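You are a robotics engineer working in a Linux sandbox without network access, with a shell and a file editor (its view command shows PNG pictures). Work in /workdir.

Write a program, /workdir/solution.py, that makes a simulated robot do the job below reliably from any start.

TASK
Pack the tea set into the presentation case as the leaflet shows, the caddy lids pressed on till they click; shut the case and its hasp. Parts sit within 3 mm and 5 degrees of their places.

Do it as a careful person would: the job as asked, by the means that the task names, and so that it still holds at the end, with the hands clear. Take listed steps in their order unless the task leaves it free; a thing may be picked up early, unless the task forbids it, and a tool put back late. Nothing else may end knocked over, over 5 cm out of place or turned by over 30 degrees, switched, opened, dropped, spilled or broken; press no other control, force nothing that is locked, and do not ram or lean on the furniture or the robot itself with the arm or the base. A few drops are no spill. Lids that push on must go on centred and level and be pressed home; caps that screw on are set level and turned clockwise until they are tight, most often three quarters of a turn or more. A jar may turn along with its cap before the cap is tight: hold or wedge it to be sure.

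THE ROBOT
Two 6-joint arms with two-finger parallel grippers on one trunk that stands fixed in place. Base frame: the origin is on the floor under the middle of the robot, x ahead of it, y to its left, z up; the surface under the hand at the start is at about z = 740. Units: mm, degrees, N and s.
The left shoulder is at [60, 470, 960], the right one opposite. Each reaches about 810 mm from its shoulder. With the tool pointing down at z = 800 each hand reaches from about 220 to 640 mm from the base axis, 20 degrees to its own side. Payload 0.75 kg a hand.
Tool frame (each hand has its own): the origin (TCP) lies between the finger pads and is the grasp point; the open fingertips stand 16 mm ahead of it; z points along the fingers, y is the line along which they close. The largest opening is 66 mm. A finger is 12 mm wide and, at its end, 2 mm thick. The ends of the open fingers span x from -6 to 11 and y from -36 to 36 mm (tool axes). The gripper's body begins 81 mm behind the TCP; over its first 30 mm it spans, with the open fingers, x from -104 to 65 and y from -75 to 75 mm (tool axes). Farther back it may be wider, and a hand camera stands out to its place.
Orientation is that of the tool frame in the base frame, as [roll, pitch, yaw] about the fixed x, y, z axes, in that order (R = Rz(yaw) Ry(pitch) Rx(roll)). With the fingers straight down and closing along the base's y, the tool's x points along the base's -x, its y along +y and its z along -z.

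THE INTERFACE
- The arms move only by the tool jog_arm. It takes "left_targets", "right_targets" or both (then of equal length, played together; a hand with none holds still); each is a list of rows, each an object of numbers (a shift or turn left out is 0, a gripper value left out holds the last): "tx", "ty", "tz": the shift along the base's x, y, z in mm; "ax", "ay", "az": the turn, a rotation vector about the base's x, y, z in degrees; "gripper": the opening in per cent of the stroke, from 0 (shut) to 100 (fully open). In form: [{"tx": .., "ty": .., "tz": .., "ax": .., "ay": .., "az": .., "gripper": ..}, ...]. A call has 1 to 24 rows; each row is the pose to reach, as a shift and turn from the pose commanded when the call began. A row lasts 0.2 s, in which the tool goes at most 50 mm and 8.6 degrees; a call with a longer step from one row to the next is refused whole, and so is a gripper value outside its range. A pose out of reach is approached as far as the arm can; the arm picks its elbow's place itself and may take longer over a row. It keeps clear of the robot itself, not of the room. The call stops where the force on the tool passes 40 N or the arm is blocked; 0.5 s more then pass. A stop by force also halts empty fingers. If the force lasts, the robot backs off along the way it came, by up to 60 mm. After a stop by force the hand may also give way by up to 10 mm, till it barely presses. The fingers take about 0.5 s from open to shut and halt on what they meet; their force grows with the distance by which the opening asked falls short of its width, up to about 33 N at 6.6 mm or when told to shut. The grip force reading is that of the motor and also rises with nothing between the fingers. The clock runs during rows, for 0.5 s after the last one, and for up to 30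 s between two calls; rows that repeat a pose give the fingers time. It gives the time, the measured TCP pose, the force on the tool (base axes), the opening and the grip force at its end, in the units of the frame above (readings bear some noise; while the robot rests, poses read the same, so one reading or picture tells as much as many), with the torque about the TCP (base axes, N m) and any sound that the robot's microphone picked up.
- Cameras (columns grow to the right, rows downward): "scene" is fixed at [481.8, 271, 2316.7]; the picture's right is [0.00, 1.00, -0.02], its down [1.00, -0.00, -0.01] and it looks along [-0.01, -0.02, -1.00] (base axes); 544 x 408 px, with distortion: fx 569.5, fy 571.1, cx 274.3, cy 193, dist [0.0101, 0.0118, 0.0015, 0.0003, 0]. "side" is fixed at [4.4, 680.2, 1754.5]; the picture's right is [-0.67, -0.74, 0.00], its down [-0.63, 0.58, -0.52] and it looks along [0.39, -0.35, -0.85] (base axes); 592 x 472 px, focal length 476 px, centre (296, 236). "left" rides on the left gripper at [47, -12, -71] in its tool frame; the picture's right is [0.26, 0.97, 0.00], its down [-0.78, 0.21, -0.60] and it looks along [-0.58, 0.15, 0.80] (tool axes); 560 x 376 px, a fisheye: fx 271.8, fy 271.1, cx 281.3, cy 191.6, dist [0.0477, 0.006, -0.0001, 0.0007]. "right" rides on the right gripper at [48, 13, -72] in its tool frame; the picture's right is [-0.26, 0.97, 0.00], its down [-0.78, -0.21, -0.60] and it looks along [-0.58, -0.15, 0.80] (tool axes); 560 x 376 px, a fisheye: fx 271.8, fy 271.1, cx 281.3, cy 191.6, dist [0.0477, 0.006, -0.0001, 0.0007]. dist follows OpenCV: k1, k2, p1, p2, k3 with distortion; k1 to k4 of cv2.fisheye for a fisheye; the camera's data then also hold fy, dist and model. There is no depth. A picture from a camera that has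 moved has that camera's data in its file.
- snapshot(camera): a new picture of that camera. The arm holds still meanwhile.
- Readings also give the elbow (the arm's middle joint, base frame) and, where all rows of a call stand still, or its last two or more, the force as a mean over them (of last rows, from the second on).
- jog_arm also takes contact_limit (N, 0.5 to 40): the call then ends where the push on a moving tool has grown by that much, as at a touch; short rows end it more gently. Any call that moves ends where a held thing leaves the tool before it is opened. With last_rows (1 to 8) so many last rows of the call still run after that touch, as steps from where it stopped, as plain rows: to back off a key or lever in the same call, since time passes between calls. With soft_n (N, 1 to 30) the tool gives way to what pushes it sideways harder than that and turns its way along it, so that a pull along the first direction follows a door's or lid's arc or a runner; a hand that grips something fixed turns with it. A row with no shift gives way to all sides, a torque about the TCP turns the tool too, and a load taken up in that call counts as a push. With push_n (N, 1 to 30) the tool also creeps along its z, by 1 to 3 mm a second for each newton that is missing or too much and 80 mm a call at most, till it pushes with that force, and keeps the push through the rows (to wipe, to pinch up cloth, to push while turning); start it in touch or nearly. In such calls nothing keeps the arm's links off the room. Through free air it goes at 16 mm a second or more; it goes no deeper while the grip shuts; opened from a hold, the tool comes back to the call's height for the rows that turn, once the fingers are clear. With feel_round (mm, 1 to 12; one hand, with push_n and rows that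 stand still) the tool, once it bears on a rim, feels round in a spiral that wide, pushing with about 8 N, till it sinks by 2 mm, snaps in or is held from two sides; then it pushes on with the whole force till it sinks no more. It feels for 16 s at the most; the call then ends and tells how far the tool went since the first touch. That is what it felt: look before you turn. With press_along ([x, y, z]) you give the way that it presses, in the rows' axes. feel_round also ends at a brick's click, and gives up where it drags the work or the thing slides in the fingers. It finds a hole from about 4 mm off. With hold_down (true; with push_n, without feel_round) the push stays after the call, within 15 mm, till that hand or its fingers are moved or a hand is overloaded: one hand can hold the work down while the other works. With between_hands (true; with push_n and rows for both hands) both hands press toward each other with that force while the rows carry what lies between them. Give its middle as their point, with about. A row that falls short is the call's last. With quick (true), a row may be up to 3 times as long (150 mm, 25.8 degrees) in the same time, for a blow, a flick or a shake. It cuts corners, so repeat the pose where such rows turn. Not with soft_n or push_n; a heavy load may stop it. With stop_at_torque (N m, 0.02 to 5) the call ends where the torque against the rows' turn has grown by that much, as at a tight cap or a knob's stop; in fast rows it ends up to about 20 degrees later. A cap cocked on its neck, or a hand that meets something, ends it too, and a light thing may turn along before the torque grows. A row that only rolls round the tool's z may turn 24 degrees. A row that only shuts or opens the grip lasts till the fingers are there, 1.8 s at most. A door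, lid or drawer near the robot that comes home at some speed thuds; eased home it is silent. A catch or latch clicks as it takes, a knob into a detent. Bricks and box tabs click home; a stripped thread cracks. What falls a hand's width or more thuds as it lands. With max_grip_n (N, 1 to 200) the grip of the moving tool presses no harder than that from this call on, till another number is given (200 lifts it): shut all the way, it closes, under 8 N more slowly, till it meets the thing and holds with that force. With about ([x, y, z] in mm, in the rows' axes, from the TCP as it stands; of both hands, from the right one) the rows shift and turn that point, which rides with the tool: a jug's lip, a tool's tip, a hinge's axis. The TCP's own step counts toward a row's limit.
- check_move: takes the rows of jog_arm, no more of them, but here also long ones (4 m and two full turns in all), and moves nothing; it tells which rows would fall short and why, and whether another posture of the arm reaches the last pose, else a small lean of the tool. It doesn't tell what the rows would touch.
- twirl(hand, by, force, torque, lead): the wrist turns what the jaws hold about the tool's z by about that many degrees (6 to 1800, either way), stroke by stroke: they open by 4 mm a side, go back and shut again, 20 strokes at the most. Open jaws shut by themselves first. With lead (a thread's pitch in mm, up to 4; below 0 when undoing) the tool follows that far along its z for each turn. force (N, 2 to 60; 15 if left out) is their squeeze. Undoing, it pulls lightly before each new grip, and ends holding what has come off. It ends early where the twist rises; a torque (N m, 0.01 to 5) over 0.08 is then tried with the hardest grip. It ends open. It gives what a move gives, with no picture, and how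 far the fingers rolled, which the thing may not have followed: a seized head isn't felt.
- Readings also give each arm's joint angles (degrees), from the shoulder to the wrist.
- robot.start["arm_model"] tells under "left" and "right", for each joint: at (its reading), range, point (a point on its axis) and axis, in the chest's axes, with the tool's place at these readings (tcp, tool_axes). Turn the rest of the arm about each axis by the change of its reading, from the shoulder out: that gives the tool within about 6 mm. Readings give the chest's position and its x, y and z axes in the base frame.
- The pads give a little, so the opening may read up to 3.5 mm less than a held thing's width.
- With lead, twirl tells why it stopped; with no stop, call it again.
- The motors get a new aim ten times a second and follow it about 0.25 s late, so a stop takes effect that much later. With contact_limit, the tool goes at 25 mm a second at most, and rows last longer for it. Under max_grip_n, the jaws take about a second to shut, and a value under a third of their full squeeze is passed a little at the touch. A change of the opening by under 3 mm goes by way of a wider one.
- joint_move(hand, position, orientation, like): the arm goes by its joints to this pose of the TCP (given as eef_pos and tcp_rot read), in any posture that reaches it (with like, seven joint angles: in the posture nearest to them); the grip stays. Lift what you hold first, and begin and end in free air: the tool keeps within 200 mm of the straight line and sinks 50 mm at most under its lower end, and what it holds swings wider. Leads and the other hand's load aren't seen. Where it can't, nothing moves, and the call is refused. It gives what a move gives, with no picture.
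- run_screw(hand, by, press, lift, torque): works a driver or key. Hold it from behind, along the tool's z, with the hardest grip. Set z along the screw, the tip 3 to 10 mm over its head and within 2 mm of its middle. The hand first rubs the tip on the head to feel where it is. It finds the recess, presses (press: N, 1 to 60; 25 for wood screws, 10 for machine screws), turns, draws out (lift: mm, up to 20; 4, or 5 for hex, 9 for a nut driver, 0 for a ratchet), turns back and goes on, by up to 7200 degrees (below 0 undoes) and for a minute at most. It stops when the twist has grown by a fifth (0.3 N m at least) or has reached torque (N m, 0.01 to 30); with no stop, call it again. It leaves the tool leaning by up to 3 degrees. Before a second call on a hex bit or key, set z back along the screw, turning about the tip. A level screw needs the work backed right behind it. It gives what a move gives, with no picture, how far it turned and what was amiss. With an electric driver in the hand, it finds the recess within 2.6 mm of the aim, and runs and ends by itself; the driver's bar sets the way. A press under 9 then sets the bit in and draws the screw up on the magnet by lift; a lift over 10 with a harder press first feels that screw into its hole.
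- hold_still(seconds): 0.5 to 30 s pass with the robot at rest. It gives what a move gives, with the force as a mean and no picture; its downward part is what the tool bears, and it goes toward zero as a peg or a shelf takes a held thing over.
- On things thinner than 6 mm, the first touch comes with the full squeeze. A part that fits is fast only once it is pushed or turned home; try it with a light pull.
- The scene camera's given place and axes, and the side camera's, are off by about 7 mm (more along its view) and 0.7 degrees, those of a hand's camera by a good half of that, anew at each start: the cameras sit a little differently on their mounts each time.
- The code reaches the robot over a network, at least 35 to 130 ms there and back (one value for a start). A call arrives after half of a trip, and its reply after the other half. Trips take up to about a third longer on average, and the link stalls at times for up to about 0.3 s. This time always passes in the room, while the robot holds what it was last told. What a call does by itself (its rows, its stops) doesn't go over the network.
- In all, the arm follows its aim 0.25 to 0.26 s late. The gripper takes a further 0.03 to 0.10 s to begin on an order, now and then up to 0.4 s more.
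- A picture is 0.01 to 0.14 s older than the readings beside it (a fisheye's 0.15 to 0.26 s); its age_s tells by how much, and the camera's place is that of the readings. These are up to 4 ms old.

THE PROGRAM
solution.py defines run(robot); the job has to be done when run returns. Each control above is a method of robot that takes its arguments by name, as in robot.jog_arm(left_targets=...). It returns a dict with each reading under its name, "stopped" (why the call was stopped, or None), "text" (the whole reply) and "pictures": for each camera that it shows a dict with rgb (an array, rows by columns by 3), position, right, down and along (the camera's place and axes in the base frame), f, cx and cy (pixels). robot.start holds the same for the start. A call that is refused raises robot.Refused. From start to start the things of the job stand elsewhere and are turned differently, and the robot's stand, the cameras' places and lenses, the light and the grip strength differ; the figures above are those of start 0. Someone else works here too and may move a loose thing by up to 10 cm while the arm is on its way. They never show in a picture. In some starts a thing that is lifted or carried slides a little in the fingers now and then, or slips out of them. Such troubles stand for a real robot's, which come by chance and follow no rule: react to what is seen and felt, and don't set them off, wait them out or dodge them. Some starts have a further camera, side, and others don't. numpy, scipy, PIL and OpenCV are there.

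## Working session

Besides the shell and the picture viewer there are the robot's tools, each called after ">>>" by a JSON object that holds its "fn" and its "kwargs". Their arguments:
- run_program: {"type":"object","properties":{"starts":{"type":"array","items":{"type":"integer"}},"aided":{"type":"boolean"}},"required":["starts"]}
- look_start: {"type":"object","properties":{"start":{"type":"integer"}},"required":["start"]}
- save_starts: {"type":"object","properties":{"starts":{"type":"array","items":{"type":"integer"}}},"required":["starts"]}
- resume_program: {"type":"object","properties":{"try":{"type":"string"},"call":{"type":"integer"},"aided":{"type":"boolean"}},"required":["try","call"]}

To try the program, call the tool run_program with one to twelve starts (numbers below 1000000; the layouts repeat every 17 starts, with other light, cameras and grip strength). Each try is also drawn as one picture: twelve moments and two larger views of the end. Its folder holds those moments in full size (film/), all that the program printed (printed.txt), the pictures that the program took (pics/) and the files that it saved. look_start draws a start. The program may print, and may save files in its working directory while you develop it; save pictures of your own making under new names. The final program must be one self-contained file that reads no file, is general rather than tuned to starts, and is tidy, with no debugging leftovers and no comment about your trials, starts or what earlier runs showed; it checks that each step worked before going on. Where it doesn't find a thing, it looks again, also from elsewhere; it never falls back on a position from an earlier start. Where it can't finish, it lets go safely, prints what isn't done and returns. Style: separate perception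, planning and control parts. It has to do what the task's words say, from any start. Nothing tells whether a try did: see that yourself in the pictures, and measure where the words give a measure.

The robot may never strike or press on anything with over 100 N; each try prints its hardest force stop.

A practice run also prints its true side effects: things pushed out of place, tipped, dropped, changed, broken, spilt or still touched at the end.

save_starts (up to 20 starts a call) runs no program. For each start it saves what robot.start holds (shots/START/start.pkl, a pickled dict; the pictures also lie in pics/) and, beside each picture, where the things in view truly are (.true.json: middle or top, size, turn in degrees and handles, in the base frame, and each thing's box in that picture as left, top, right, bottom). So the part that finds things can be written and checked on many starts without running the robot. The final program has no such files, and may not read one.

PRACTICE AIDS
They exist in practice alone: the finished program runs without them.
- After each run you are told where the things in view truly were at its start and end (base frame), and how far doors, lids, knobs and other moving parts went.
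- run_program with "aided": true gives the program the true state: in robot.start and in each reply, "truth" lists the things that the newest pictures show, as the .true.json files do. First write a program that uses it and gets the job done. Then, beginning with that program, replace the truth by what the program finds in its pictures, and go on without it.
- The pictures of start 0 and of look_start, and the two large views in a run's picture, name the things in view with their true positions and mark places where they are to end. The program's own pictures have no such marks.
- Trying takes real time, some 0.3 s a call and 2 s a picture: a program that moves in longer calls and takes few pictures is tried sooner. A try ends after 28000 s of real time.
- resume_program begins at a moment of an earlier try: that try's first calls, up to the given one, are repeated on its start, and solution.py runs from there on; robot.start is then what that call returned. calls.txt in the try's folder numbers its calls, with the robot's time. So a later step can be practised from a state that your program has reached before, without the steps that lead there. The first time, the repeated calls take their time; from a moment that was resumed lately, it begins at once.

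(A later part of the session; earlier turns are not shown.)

```bash
cd /workdir; cat src/m_control.py src/n_rig.py src/o_handle.py exp/e9.py exp/wrap.py exp/rec.py exp/mock.py exp/nv.py
```

```text
# ======================================================================
# Control: moving a soft arm accurately
# ======================================================================

ROW_KEYS = ('tx', 'ty', 'tz', 'ax', 'ay', 'az')


class Drive:
    """A Kalman filter on how an arm trails its command: by gravity, by a dead band against its motion, and by a drift.

    The commanded pose itself is never read, so a shift of it and a turn about its own axes are estimated too.
    """
    OFFSET, SAG, BAND, DRIFT = (slice(i, i + 6) for i in range(0, 24, 6))
    NOISE, WANDER = vec(0.12, 0.1, 0.12, 0.14, 0.15, 0.2), vec(0.05, 0.14, 0.12, 0.1, 0.1, 0.08)

    def __init__(self, linkage, angles):
        self.linkage = linkage
        self.x = np.r_[np.zeros(6), 0, -0.8, -0.55, -0.4, -0.2, 0, 0.11, 0.68, 0.43, 0.09, 0.12, 0.18, np.zeros(6)]
        self.P = np.diag(np.r_[np.zeros(6), 0, 0.12, 0.15, 0.6, 0.5, 0, 0.03, 0.08, 0.06, 0.04, 0.04, 0.05, self.WANDER] ** 2)
        self.command = None
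        self.restart(angles)

    def restart(self, angles):
        """Guesses the command afresh from where the arm rests."""
        self.command = self.linkage.tool(angles + self.lag(angles, 0.0))
        self.P[self.OFFSET], self.P[:, self.OFFSET] = 0.0, 0.0
        self.P[self.OFFSET, self.OFFSET] = np.diag(vec(3.0, 3.0, 4.0, 0.8, 0.8, 0.4) ** 2)

    def terms(self, angles, lead):
        """The factors of the sags, the dead bands and the drifts in the joints' lags; lead is from -1 to 1."""
        loads = self.linkage.loads(angles)
        return loads, lead * (1 + vec(0, 0.8, 0.3, 0, 0, 0) * (np.abs(loads) - 1)), np.ones_like(loads)

    def lag(self, angles, lead):
        return sum(term * self.x[block] for term, block in zip(self.terms(angles, lead), (self.SAG, self.BAND, self.DRIFT)))

    def wander(self, travel):
        keep = 0.97 * math.exp(-travel / 40.0)
        self.x[self.DRIFT] *= keep
        self.P[self.DRIFT] *= keep
        self.P[:, self.DRIFT] *= keep
        self.P[self.DRIFT, self.DRIFT] += np.diag(self.WANDER ** 2 * (1 - keep ** 2))

    def _offset(self, step):
        return pose(self.command[:3, 3] + step[:3], self.command[:3, :3] @ turn(step[3:]))

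    def learn(self, angles, lead, slid):
        """Takes in where the joints that slid came to rest."""
        aims = self.linkage.solve(np.array([self._offset(step) for step in np.vstack([np.zeros(6), 0.01 * np.eye(6)])]))[0]
        H = np.hstack([(aims[0] - aims[1:]).T / 0.01] + [np.diag(term) for term in self.terms(angles, lead)])[slid]
        surprise = (aims[0] - angles - self.lag(angles, lead))[slid]
        S = H @ self.P @ H.T + np.diag(self.NOISE[slid] ** 2)
        S *= max(1.0, surprise @ np.linalg.solve(S, surprise) / 20.0)
        gain = self.P @ H.T @ np.linalg.inv(S)
        self.x += gain @ surprise
        self.P -= gain @ H @ self.P
        self.command = self._offset(self.x[self.OFFSET])
        self.x[self.OFFSET] = 0.0


class Arm:
    """Takes a tool to true poses."""

    def __init__(self, robot, side, calibration):
        self.robot, self.side, self.calibration = robot, side, calibration
        self.linkage = calibration.linkages[side]
        self.load, self.hold = None, None
        self.take(robot.start)
        self.drive = Drive(self.linkage, self.angles)

    def take(self, reading):
        self.angles = self.linkage.solve(read_pose(reading, self.side))[0]
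        self.gap = reading[self.side + '_finger_gap']
        self.force = np.array(reading[self.side + '_force'], float)
        self.calibration.travel(self.side, self.angles)
        self.carry(self.load, self.hold)

    def carry(self, part, hold):
        """From now on the part, if any, rides with the tool, at the pose hold in its frame."""
        self.load, self.hold = part, hold
        if part:
            part.T = self.pose @ hold

    def balls(self, gap=0.0):
        """The hand, with the fingers at least so wide, and its load, as balls in the tool's frame."""
        balls = hand_balls(max(self.gap, gap))
        if self.load:
            points = apply(self.hold, np.vstack(self.load.shape.hulls))
            balls = np.vstack([balls, np.c_[points, np.zeros(len(points))]])
        return balls

    @property
    def pose(self):
        return self.calibration.tool(self.side, self.angles)

    def send(self, commands, **options):
        """Plays commanded poses; gap sets the fingers' opening (mm) from the first row on."""
        gap = options.pop('gap', None)
        extra = {} if gap is None else {'gripper': float(np.clip(100.0 * gap / FULL_GAP, 0.0, 100.0))}
        commands = [T for a, b in zip([self.drive.command] + commands, commands) for T in between(a, b, 48.0, 8.3)]
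        for first in range(0, len(commands), 24):
            chunk, begin = commands[first:first + 24], self.angles
            rows = [dict(zip(ROW_KEYS, difference(T, self.drive.command).tolist()), **extra) for T in chunk]
            reply = self.robot.jog_arm(**{self.side + '_targets': rows}, **options)
            self.take(reply)
            self.drive.command = chunk[-1]
            self.drive.wander(norm(self.angles - begin))
            if reply['stopped'] or 'push_n' in options:
                self.drive.restart(self.angles)
                break
        return reply

    def follow(self, path, pace=(36.0, 7.0), free=True, rest=1, **options):
        """Moves through true poses. Only a free move, which touches nothing, tells how the joints trail."""
        path = [T for a, b in zip([self.pose] + list(path), path) for T in between(a, b, *pace)]
        goals = self.calibration.angles_for(self.side, np.array(path))[0]
        begin, leads = self.angles, [np.zeros(6)]
        for step in np.diff(np.vstack([begin, goals]), axis=0):
            leads.append(np.clip(leads[-1] + 14.0 * step, -1.0, 1.0))
        aims = np.clip(goals + self.drive.lag(goals, np.array(leads[1:])), *(self.linkage.limits + [0.2, -0.2]).T)
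        commands = list(self.linkage.tool(aims))
        reply = self.send(commands + commands[-1:] * rest, **options)
        slid = (np.abs(leads[-1]) > 0.95) & (np.abs(self.angles - begin) > 0.06)
        if free and not reply['stopped'] and slid.any():
            self.drive.learn(self.angles, leads[-1], slid)
        return reply

    def miss(self, T, point=(0.0, 0.0, 0.0)):
        """How far a point of the tool is from where it is with the tool at T."""
        return apply(self.pose, point) - apply(T, point)

    def settle(self, T, tolerance, point=(0.0, 0.0, 0.0), tries=4):
        """Corrects the pose till the point is within the tolerance, or twice that in height."""
        for _ in range(tries):
            if norm(self.miss(T, point) * vec(1, 1, 0.5)) < tolerance:
                break
            self.follow([T], rest=2)
        return norm(self.miss(T, point) * vec(1, 1, 0.5))

    def set_gap(self, gap, **options):
        return self.send([self.drive.command], gap=gap, **options)


class Rig:
    """Both arms, with their cameras, in the world."""

    def __init__(self, robot):
        self.robot = robot
        self.calibration = Calibration(robot.start, {side: Linkage(robot.start, side) for side in SIDES})
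        self.world = World(self.calibration)
        self.eyes = Eyes(robot, self.world)
        self.arms = [Arm(robot, side, self.calibration) for side in SIDES]

    def other(self, arm):
        return self.arms[arm is self.arms[0]]

    def parking_pose(self, arm):
        y = self.world.middle[1]
        point = vec(330.0, max(y + 380.0, 430.0) if arm.side == 'left' else max(y - 480.0, -470.0), 960.0)
        return pose(point, tool_axes(arm.linkage.azimuth(point)))

    def parked_hand(self, arm):
        return block(*HAND_BOUNDS, self.parking_pose(arm))

    def solids_for(self, arm, but=()):
        """All that the arm has to keep clear of, the other hand as it is parked included."""
        return self.world.solids(but) + [self.parked_hand(self.other(arm))]

    def is_parked(self, arm):
        return norm(arm.miss(self.parking_pose(arm))) < 30.0

    def park(self, arm):
        if not self.is_parked(arm):
            idle = block(*HAND_BOUNDS, self.other(arm).pose)
            self._go(arm, self.parking_pose(arm), hand_balls(FULL_GAP), self.world.solids() + [idle], gap=FULL_GAP)

    def travel(self, arm, goal, **options):
        """Takes the hand and its load to a pose, after the other one has made way."""
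        self.park(self.other(arm))
        self._go(arm, goal, arm.balls(options.get('gap', 0.0)), self.solids_for(arm, [arm.load]), **options)

    def _go(self, arm, goal, balls, solids, **options):
        for margin in (12.0, 5.0):
            route = plan_route(arm.linkage, arm.pose, goal, balls, solids, margin)
            if route is not None:
                stopped = arm.follow(route, rest=2, **options)['stopped']
                if stopped:
                    raise Trouble('the %s arm was stopped on its way: %s' % (arm.side, stopped))
                return
        raise Trouble('the %s arm finds no free way' % arm.side)

    def get_bearings(self):
        """Moves the hands aside and finds the case and the boards; gives the view from above."""
        if not self.world.survey_from_above(self.eyes.overhead(self.robot.start['pictures']['scene'])):
            raise Trouble('the case or a board is not in sight')
        for arm in self.arms:
            self.park(arm)
        return self.eyes.find_landmarks()

    def survey(self, points, need, heights=(930.0, 1000.0), most=16):
        """Takes views till each point has been shown as well as it needs; gives the views."""
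        options = []
        for arm in self.arms:
            poses = viewpoints(arm.linkage, heights)
            poses = poses[arm_room(arm.linkage, poses, hand_balls(FULL_GAP), self.solids_for(arm)) > 25.0]
            cameras = poses @ self.calibration.mount(arm.side)
            qualities = [sight_quality(self.world, self.eyes.blank[arm.side], cameras[i:i + 100], points)
                         for i in range(0, len(poses), 100)]
            options += [(arm, T, quality) for T, quality in zip(poses, np.concatenate(qualities))]
        qualities = np.array([option[2] for option in options])
        places = np.array([option[1][:3, 3] for option in options])
        chosen, need, enough = [], np.array(need, float), 0.015 * np.sum(need)
        while len(chosen) < most:
            gains = np.minimum(qualities, need) @ np.minimum(need, 1.5)
            if gains.max() < enough:
                break
            best = gains.argmax()
            chosen.append(options[best][:2])
            need = np.maximum(need - qualities[best], 0.0)
            nearby = np.linalg.norm(places - places[best], axis=1) < 90.0
            qualities[nearby] *= np.where(qualities[best] > 0.2, 0.2, 1.0)
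        views = []
        for arm in sorted(self.arms, key=self.is_parked):
            poses = [T for owner, T in chosen if owner is arm]
            while poses:
                nearest = np.argmin([norm((arm.linkage.solve(T)[0] - arm.angles) * vec(2, 2, 2, 1, 1, 0.5)) for T in poses])
                self.travel(arm, poses.pop(nearest), gap=FULL_GAP)
                views.append(self.eyes.look(arm))
        for view in views:
            self.eyes.relocate(view)
        return views

    def busy_points(self, view):
        """Points of the work area that an overhead view does not show to be bare."""
        chart = Chart(view, TABLE_Z + 15.0)
        busy = np.uint8(~among(chart.labels, (TABLE, BOARD)))
        busy = cv2.dilate(cv2.morphologyEx(busy, cv2.MORPH_OPEN, np.ones((3, 3))), np.ones((5, 5)))
        points = chart.points[::5, ::5][busy[::5, ::5] > 0]
        return points[self.world.in_work_area(points) & ~self.world.over_case(points, 15.0)]


# ======================================================================
# Control: taking parts and setting them down
# ======================================================================

GRIP_FORCE = 20.0
CREEP = (10.0, 4.0)


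class Handler:
    """Carries parts, one leg at a time."""

    def __init__(self, rig):
        self.rig, self.world, self.eyes = rig, rig.world, rig.eyes

    def take(self, part, leg):
        arm, shape = leg.arm, part.shape
        self.rig.travel(arm, backed_off(part.T @ leg.grasp, HOVER), gap=opening(shape, OPEN_PLAY))
        view = self.eyes.look(arm)
        seen = see_again(self.world, view, part)
        dev_view('hover', view, seen, part)  #DEV
        part.T = seen.T
        goal = part.T @ leg.grasp
        ahead = apply(inverse(leg.grasp), shape.body)
        near = backed_off(goal, min(21.0 - ahead[np.abs(ahead[:, 0]) < 16.0, 2].min(), HOVER))
        arm.follow([near], rest=2)
        say('   near', arm.miss(near))  #DEV
        arm.settle(near, 1.5)
        arm.follow([goal], CREEP, rest=2)
        say('   goal', arm.miss(goal))  #DEV
        arm.settle(goal, 2.0, tries=1)
        arm.set_gap(0.0, max_grip_n=GRIP_FORCE)
        say('   grip', arm.miss(goal), 'gap', arm.gap, 'width', shape.width)  #DEV
        if not shape.width - 6.0 < arm.gap < shape.width + 3.0:
            raise Trouble('the %s is not between the fingers' % shape.name)
        hold = inverse(arm.pose) @ part.T
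        hold[1, 3] -= apply(hold, UP * shape.grip[0])[1]
        arm.carry(part, hold)
        arm.follow([shifted(arm.pose, UP * 24.0)], CREEP, free=False)

    def put(self, arm, target):
        part, world = arm.load, self.world
        risks, poses = LegPlanner(self.rig, part).place_risks(arm, target, inverse(arm.hold)[None])
        in_case = inverse(world.case) @ poses[risks.argmin(), 0] @ arm.hold
        say('   put risk', risks.min())  #DEV

        def tool_at(height):
            return shifted(world.case @ in_case, UP * height) @ inverse(arm.hold)

        def foot():
            return arm.hold[:3, 3]

        self.rig.travel(arm, tool_at(target.entry + 16.0))
        for height in (8.0, 4.0):
            before = arm.hold  #DEV
            view = self.eyes.look(arm)
            dev_view('held', view, part, Part(part.shape, arm.pose @ before))  #DEV
            arm.follow([tool_at(target.entry + height)], CREEP, rest=2)
            say('   above', arm.miss(tool_at(target.entry + height), foot()))  #DEV
        say('   settled', arm.settle(tool_at(target.entry + 4.0), 0.8, foot()), arm.miss(tool_at(target.entry + 4.0), foot()))  #DEV
        self.lower(arm, tool_at(0.0), target.entry)
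        arm.set_gap(opening(part.shape, RELEASE_PLAY))
        arm.carry(None, None)
        part.T, part.place = world.case @ in_case, target.place
        arm.follow([backed_off(arm.pose, 20.0), backed_off(arm.pose, HOVER)], (20.0, 6.0), rest=2)
        view = self.eyes.look(arm)
        seen = see_packed(world, view, part, target.place) if target.place else see_again(world, view, part)
        dev_view('left', view, seen, part)  #DEV
        if not target.place:
            part.T = seen.T

    def lower(self, arm, seat, entry):
        """Lowers the load till the tool is at the seat, feeling round if it meets the rim."""
        foot = arm.hold[:3, 3]
        aim = shifted(seat, UP * max(entry - 9.0, -2.0))
        arm.follow([aim], CREEP, free=False, rest=2)
        say('   lowered', arm.miss(seat, foot), 'entry', entry)  #DEV
        for radius in (1.3, 2.6):
            if entry == 0.0 or arm.miss(seat, foot)[2] < entry - 3.5:
                break
            arm.follow([shifted(aim, radius * bearing(angle)) for angle in range(0, 400, 45)] + [aim], free=False)
            say('   felt round', radius, arm.miss(seat, foot))  #DEV
        if arm.miss(seat, foot)[2] > 1.0:
            arm.follow([shifted(seat, UP * -2.0)], CREEP, free=False, rest=2)
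            say('   seated', arm.miss(seat, foot))  #DEV

class Job:
    def __init__(self, robot):
        self.rig = Rig(robot); self.handler = Handler(self.rig); self.done = []
    def work(self):
        rig, W = self.rig, self.rig.world
        if not W.parts:
            top = rig.get_bearings(); pts = rig.busy_points(top); views = rig.survey(pts, np.full(len(pts), 2.0))
            W.parts, doubt = find_parts(W, views, W.middle[:2] + (-230, -600), W.middle[:2] + (400, 580))
        for place in PLACES:
            if place.name in self.done: continue
            checkpoint(self, place.name); self.done.append(place.name)
            c = [p for p in W.parts if p.shape is place.shape and not p.place]
            if not c: continue
            part = min(c, key=lambda p: norm(p.middle - (W.case @ place.T)[:3, 3]))
            for k in range(3):
                try: leg = LegPlanner(rig, part).plan(Target(W.case @ place.T, place))
                except Trouble as e: say(e); break
                say(' leg', place.name, leg.arm.side, 'risk %.2f' % leg.risk, 'lean %.0f' % lean_of(part.T @ leg.grasp), 'tilt %.0f' % part.tilt, 'final' if leg.target.place else leg.target.T[:3, 3])
                try: self.handler.take(part, leg)
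                except Trouble as e:
                    say(e); leg.arm.set_gap(66); leg.arm.follow([backed_off(leg.arm.pose, HOVER)]); break
                self.handler.put(leg.arm, leg.target)
                if part.place: break
        checkpoint(self, 'end')
        for arm in rig.arms: rig.park(arm)
def run(robot):
    robot, job = dev_begin(robot)
    (job or Job(robot)).work()

class _Saver(_pickle.Pickler):
    def persistent_id(s, o):
        if isinstance(o, Recorder): return ('robot',)
        if isinstance(o, type) and globals().get(o.__name__) is o and o.__module__ == Recorder.__module__: return ('g', o.__name__)
        if isinstance(o, (Turned, Scoop)): return ('s', o.name)
        if isinstance(o, Place): return ('p', o.name)
class _Loader(_pickle.Unpickler):
    def persistent_load(s, k):
        if k[0] == 'robot': return s.robot
        if k[0] == 'g': return globals()[k[1]]
        return next(x for x in (TEA_SET if k[0] == 's' else PLACES) if x.name == k[1])
_DEV = {}
def checkpoint(job, label=''):
    robot = _DEV['robot']; n = robot.n + _DEV.get('base', 0)
    say('== checkpoint', n, label, 't', robot.last['time_s'], 'cpu %.0f' % time.process_time())
    import gzip
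    for v in job.rig.eyes.blank.values(): v.image = v.raw = v.labels = None; v.inset = np.round(v.inset)
    with gzip.open('ck%d.pkl' % n, 'wb', 1) as f: _Saver(f, 4).dump(job)
def load_checkpoint(path, robot):
    import gzip
    L = _Loader(gzip.open(path, 'rb')); L.robot = robot
    return L.load()
def dev_begin(robot):
    "gives the recorder and the resumed job, if any"
    import os, re
    robot = _DEV['robot'] = Recorder(robot); job = None
    if robot.start['time_s'] > 0:
        run, n = open('/workdir/resume.txt').read().split()
        _DEV['base'] = int(n); job = load_checkpoint('/workdir/runs/%s/ck%s.pkl' % (run, n), robot)
    return robot, job
def dev_view(kind, view, seen, was):
    robot = _DEV['robot']; d = difference(seen.T, was.T)
    say('   %s #%d %s merit %.2f d %s tilt %.1f' % (kind, robot.n, seen.shape.name, seen.merit, d, seen.tilt), {k[0]: '%d/%d' % tuple(v) for k, v in view.support.items()}, view.astray or '')
    robot.note('view', what=kind, shape=seen.shape.name, T=seen.T, was=was.T, cam=view.T, merit=seen.merit, hidden=np.packbits(view.hidden))

# ---------------- development wrapper (not part of the final program)
import pickle as _pickle
np.set_printoptions(suppress=True, precision=1, linewidth=200)
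_LOGF = open('log.txt', 'w')
def say(*a):
    print(*a, file=_LOGF, flush=True)
class Recorder:
    def __init__(s, robot):
        s._r = robot; s.start = robot.start; s.Refused = robot.Refused; s.n = 0; s.last = robot.start
        s._f = open('calls.pkl', 'wb'); s._put('start', {}, robot.start)
    def _put(s, name, kw, o):
        o = dict(o)
        if o.get('pictures'):
            o['pictures'] = {c: dict(p, rgb=cv2.imencode('.png', np.asarray(p['rgb'])[..., :3], [cv2.IMWRITE_PNG_COMPRESSION, 1])[1].tobytes()) for c, p in o['pictures'].items()}
        _pickle.dump((name, kw, o), s._f); s._f.flush()
    def __getattr__(s, name):
        f = getattr(s._r, name)
        def call(**kw):
            o = f(**kw); s.n += 1; s._put(name, kw, o); s.last = o if 'time_s' in o else s.last
            extra = {k: v for k, v in o.items() if not k.startswith(('left_', 'right_', 'chest')) and k not in ('text', 'pictures', 'truth', 'time_s', 'stops so far') and 'allow a turn' not in k and not k.startswith('stopped in') and v}
            if extra: say('   call', s.n, name, extra)
            return o
        return call
    def note(s, kind, **k):
        _pickle.dump(('note', dict(k, kind=kind, n=s.n), {}), s._f); s._f.flush()
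"planning-level dry run: perfect arms, perception stubbed"
import sys,types
from mk import *
import sol
G=vars(sol)
class Mock:
    class Refused(Exception): pass
    def __init__(s,rig,start):
        s.rig=rig; s.start=start; s.n=0; s.t=0; s.snaps=0
        s.T={a.side:a.linkage.tool(a.angles) for a in rig.arms}; s.gap={a.side:66. for a in rig.arms}; s.last=s.reply()
        for a in rig.arms: a.command=s.T[a.side]; a.robot=s; a.DEAD_BAND=np.zeros(6)+1e-6
        rig.robot=rig.eyes.robot=s
    def note(s,*a,**k): pass
    def reply(s):
        o=dict(stopped=None,text='',time_s=s.t)
        for k,T in s.T.items(): o.update({k+'_eef_pos':T[:3,3].copy(),k+'_tcp_rot':Rotation.from_matrix(T[:3,:3]).as_euler('xyz',degrees=True),k+'_finger_gap':s.gap[k],k+'_force':[0,0,0],k+'_finger_force':0.})
        s.last=o; return o
    def jog_arm(s,**k):
        s.n+=1
        for side in SIDES:
            rows=k.get(side+'_targets')
            if rows:
                assert len(rows)<=24; s.t+=.2*len(rows)+.5; r=rows[-1]; s.T[side]=moved(s.T[side],np.array([r.get(x,0) for x in ROW_KEYS]))
                if 'gripper' in r:
                    s.gap[side]=r['gripper']*.66
                    if r['gripper']==0 and 'max_grip_n' in k:
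                        arm=s.rig.arms[side=='right']; p=min(s.rig.world.parts,key=lambda p:norm(p.middle-arm.pose[:3,3]))
                        s.gap[side]=p.shape.width-1 if norm(p.middle-arm.pose[:3,3])<45 else 47.
        o=s.reply()
        if 'push_n' in k: o['text']='click'
        return o
    def hold_still(s,**k): return s.reply()
    def snapshot(s,camera):
        s.n+=1; s.snaps+=1; p=dict(s.start['pictures'][camera])
        if camera!='scene':
            C=s.T[camera]@s.rig.calibration.base[camera]; p.update(position=C[:3,3],right=C[:3,0],down=C[:3,1],along=C[:3,2])
        return dict(s.reply(),pictures={camera:p})
DEEP='deep' in sys.argv
def stub(name,f):
    orig=G[name]
    def g(*a,**k):
        if DEEP: orig(*a,**k)
        return f(*a,**k)
    G[name]=g
stub('see_again',lambda w,v,p,*a,**k:Part(p.shape,w.dropped(p.shape,pose(p.T[:3,3],turn_onto(p.T[:3,2],UP)@p.T[:3,:3])) if 1<p.tilt<22 and getattr(p,'touched',0) else p.T,.9))
stub('see_packed',lambda w,v,p,*a,**k:Part(p.shape,p.T,.9))
def _ih(v,tool,shape,hold): return Part(shape,tool@hold,.9)
stub('see_in_hand',_ih)
_carry=Arm.carry
def carry(s,p,h):
    if p: p.touched=1
    _carry(s,p,h)
Arm.carry=carry
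def locate(s,v): v.support={}; v.astray=[]; v.anchor=s.world.case
Eyes.locate=locate
VERB='v' in sys.argv
G['say']=lambda *a:print(*a) if VERB or not str(a[0]).startswith('  ') else None
G['dev_view']=G['checkpoint']=lambda *a,**k:None
def mock_rig(i):
    rig,D=rig_of(i); return rig,Mock(rig,next(calls_of(RUNS[i]))[2])
"views of a run's notes: nv.py run n1 n2 ... [full] [half=..]"
from mk import *
from mont import mont
S={s.name:s for s in TEA_SET}
def notes(run):
    pic=None; out=[]; start=None
    for name,kw,o in calls_of(run,False):
        if name=='start': start=o
        if name=='snapshot': pic=(kw['camera'],o['pictures'][kw['camera']]); tr=o.get('truth')
        if name=='note' and kw['kind']=='view': out.append(dict(kw,pic=pic[1],side=pic[0],truth=tr))
    G={}
    for side in SIDES:
        p=start['pictures'].get(side) if start.get('pictures') else None
        G[side]=white_balance(dict(p,rgb=cv2.imdecode(np.frombuffer(p['rgb'],np.uint8),1))) if p and start['time_s']==0 else np.ones(3)
    for n in out: n['gains']=n.get('gains',G[n['side']])
    return out
def view_of(n):
    p=dict(n['pic'],rgb=cv2.imdecode(np.frombuffer(n['pic']['rgb'],np.uint8),1)); v=View(p,n['cam'],n['gains']); v.hidden=np.unpackbits(n['hidden']).reshape(376,560); return v
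def agree(shape,T,v,half=45,n=300,label='',reach=3):
    p=apply(T,shape.middle); e=shape.outline(apply(inverse(T),v.eye)).placed(T); m=v.match(e,reach,v.hidden); P=e.point[m.visible]; miss=m.misses(v,P)
    im=crop(v,p,half,n,(),None); _,pr=gaze(None or vars(sys.modules['sol']),v,p,half,n)
    for u,f,d in zip(pr(P),m.found,miss): cv2.circle(im,(int(u[0]*4),int(u[1]*4)),5,(0,0,255) if not f else (0,255,0) if abs(d)<.9 else (255,100,0) if d>0 else (0,220,255),-1,cv2.LINE_AA,2)
    cv2.putText(im,label,(2,12),0,.45,(255,255,255)); return im
if __name__=='__main__':
    N={n['n']:n for n in notes(sys.argv[1])}; ims=[]; full='full' in sys.argv
    for a in sys.argv[2:]:
        if not a.isdigit(): continue
        n=N[int(a)]; v=view_of(n); sh=S[n['shape']]; lab='%s %s %.2f'%(a,n['what'],n['merit'])
        if full:
            im=draw(v,[(apply(n['T'],sh.outline(apply(inverse(n['T']),v.eye)).point),(0,0,255))],1.0); cv2.putText(im,lab,(2,12),0,.45,(255,255,255)); ims.append(im)
        else: ims.append(agree(sh,n['T'],v,max(45,sh.span+8),label=lab))
    mont(ims,'v/a.png',3 if full else 5,1)
```

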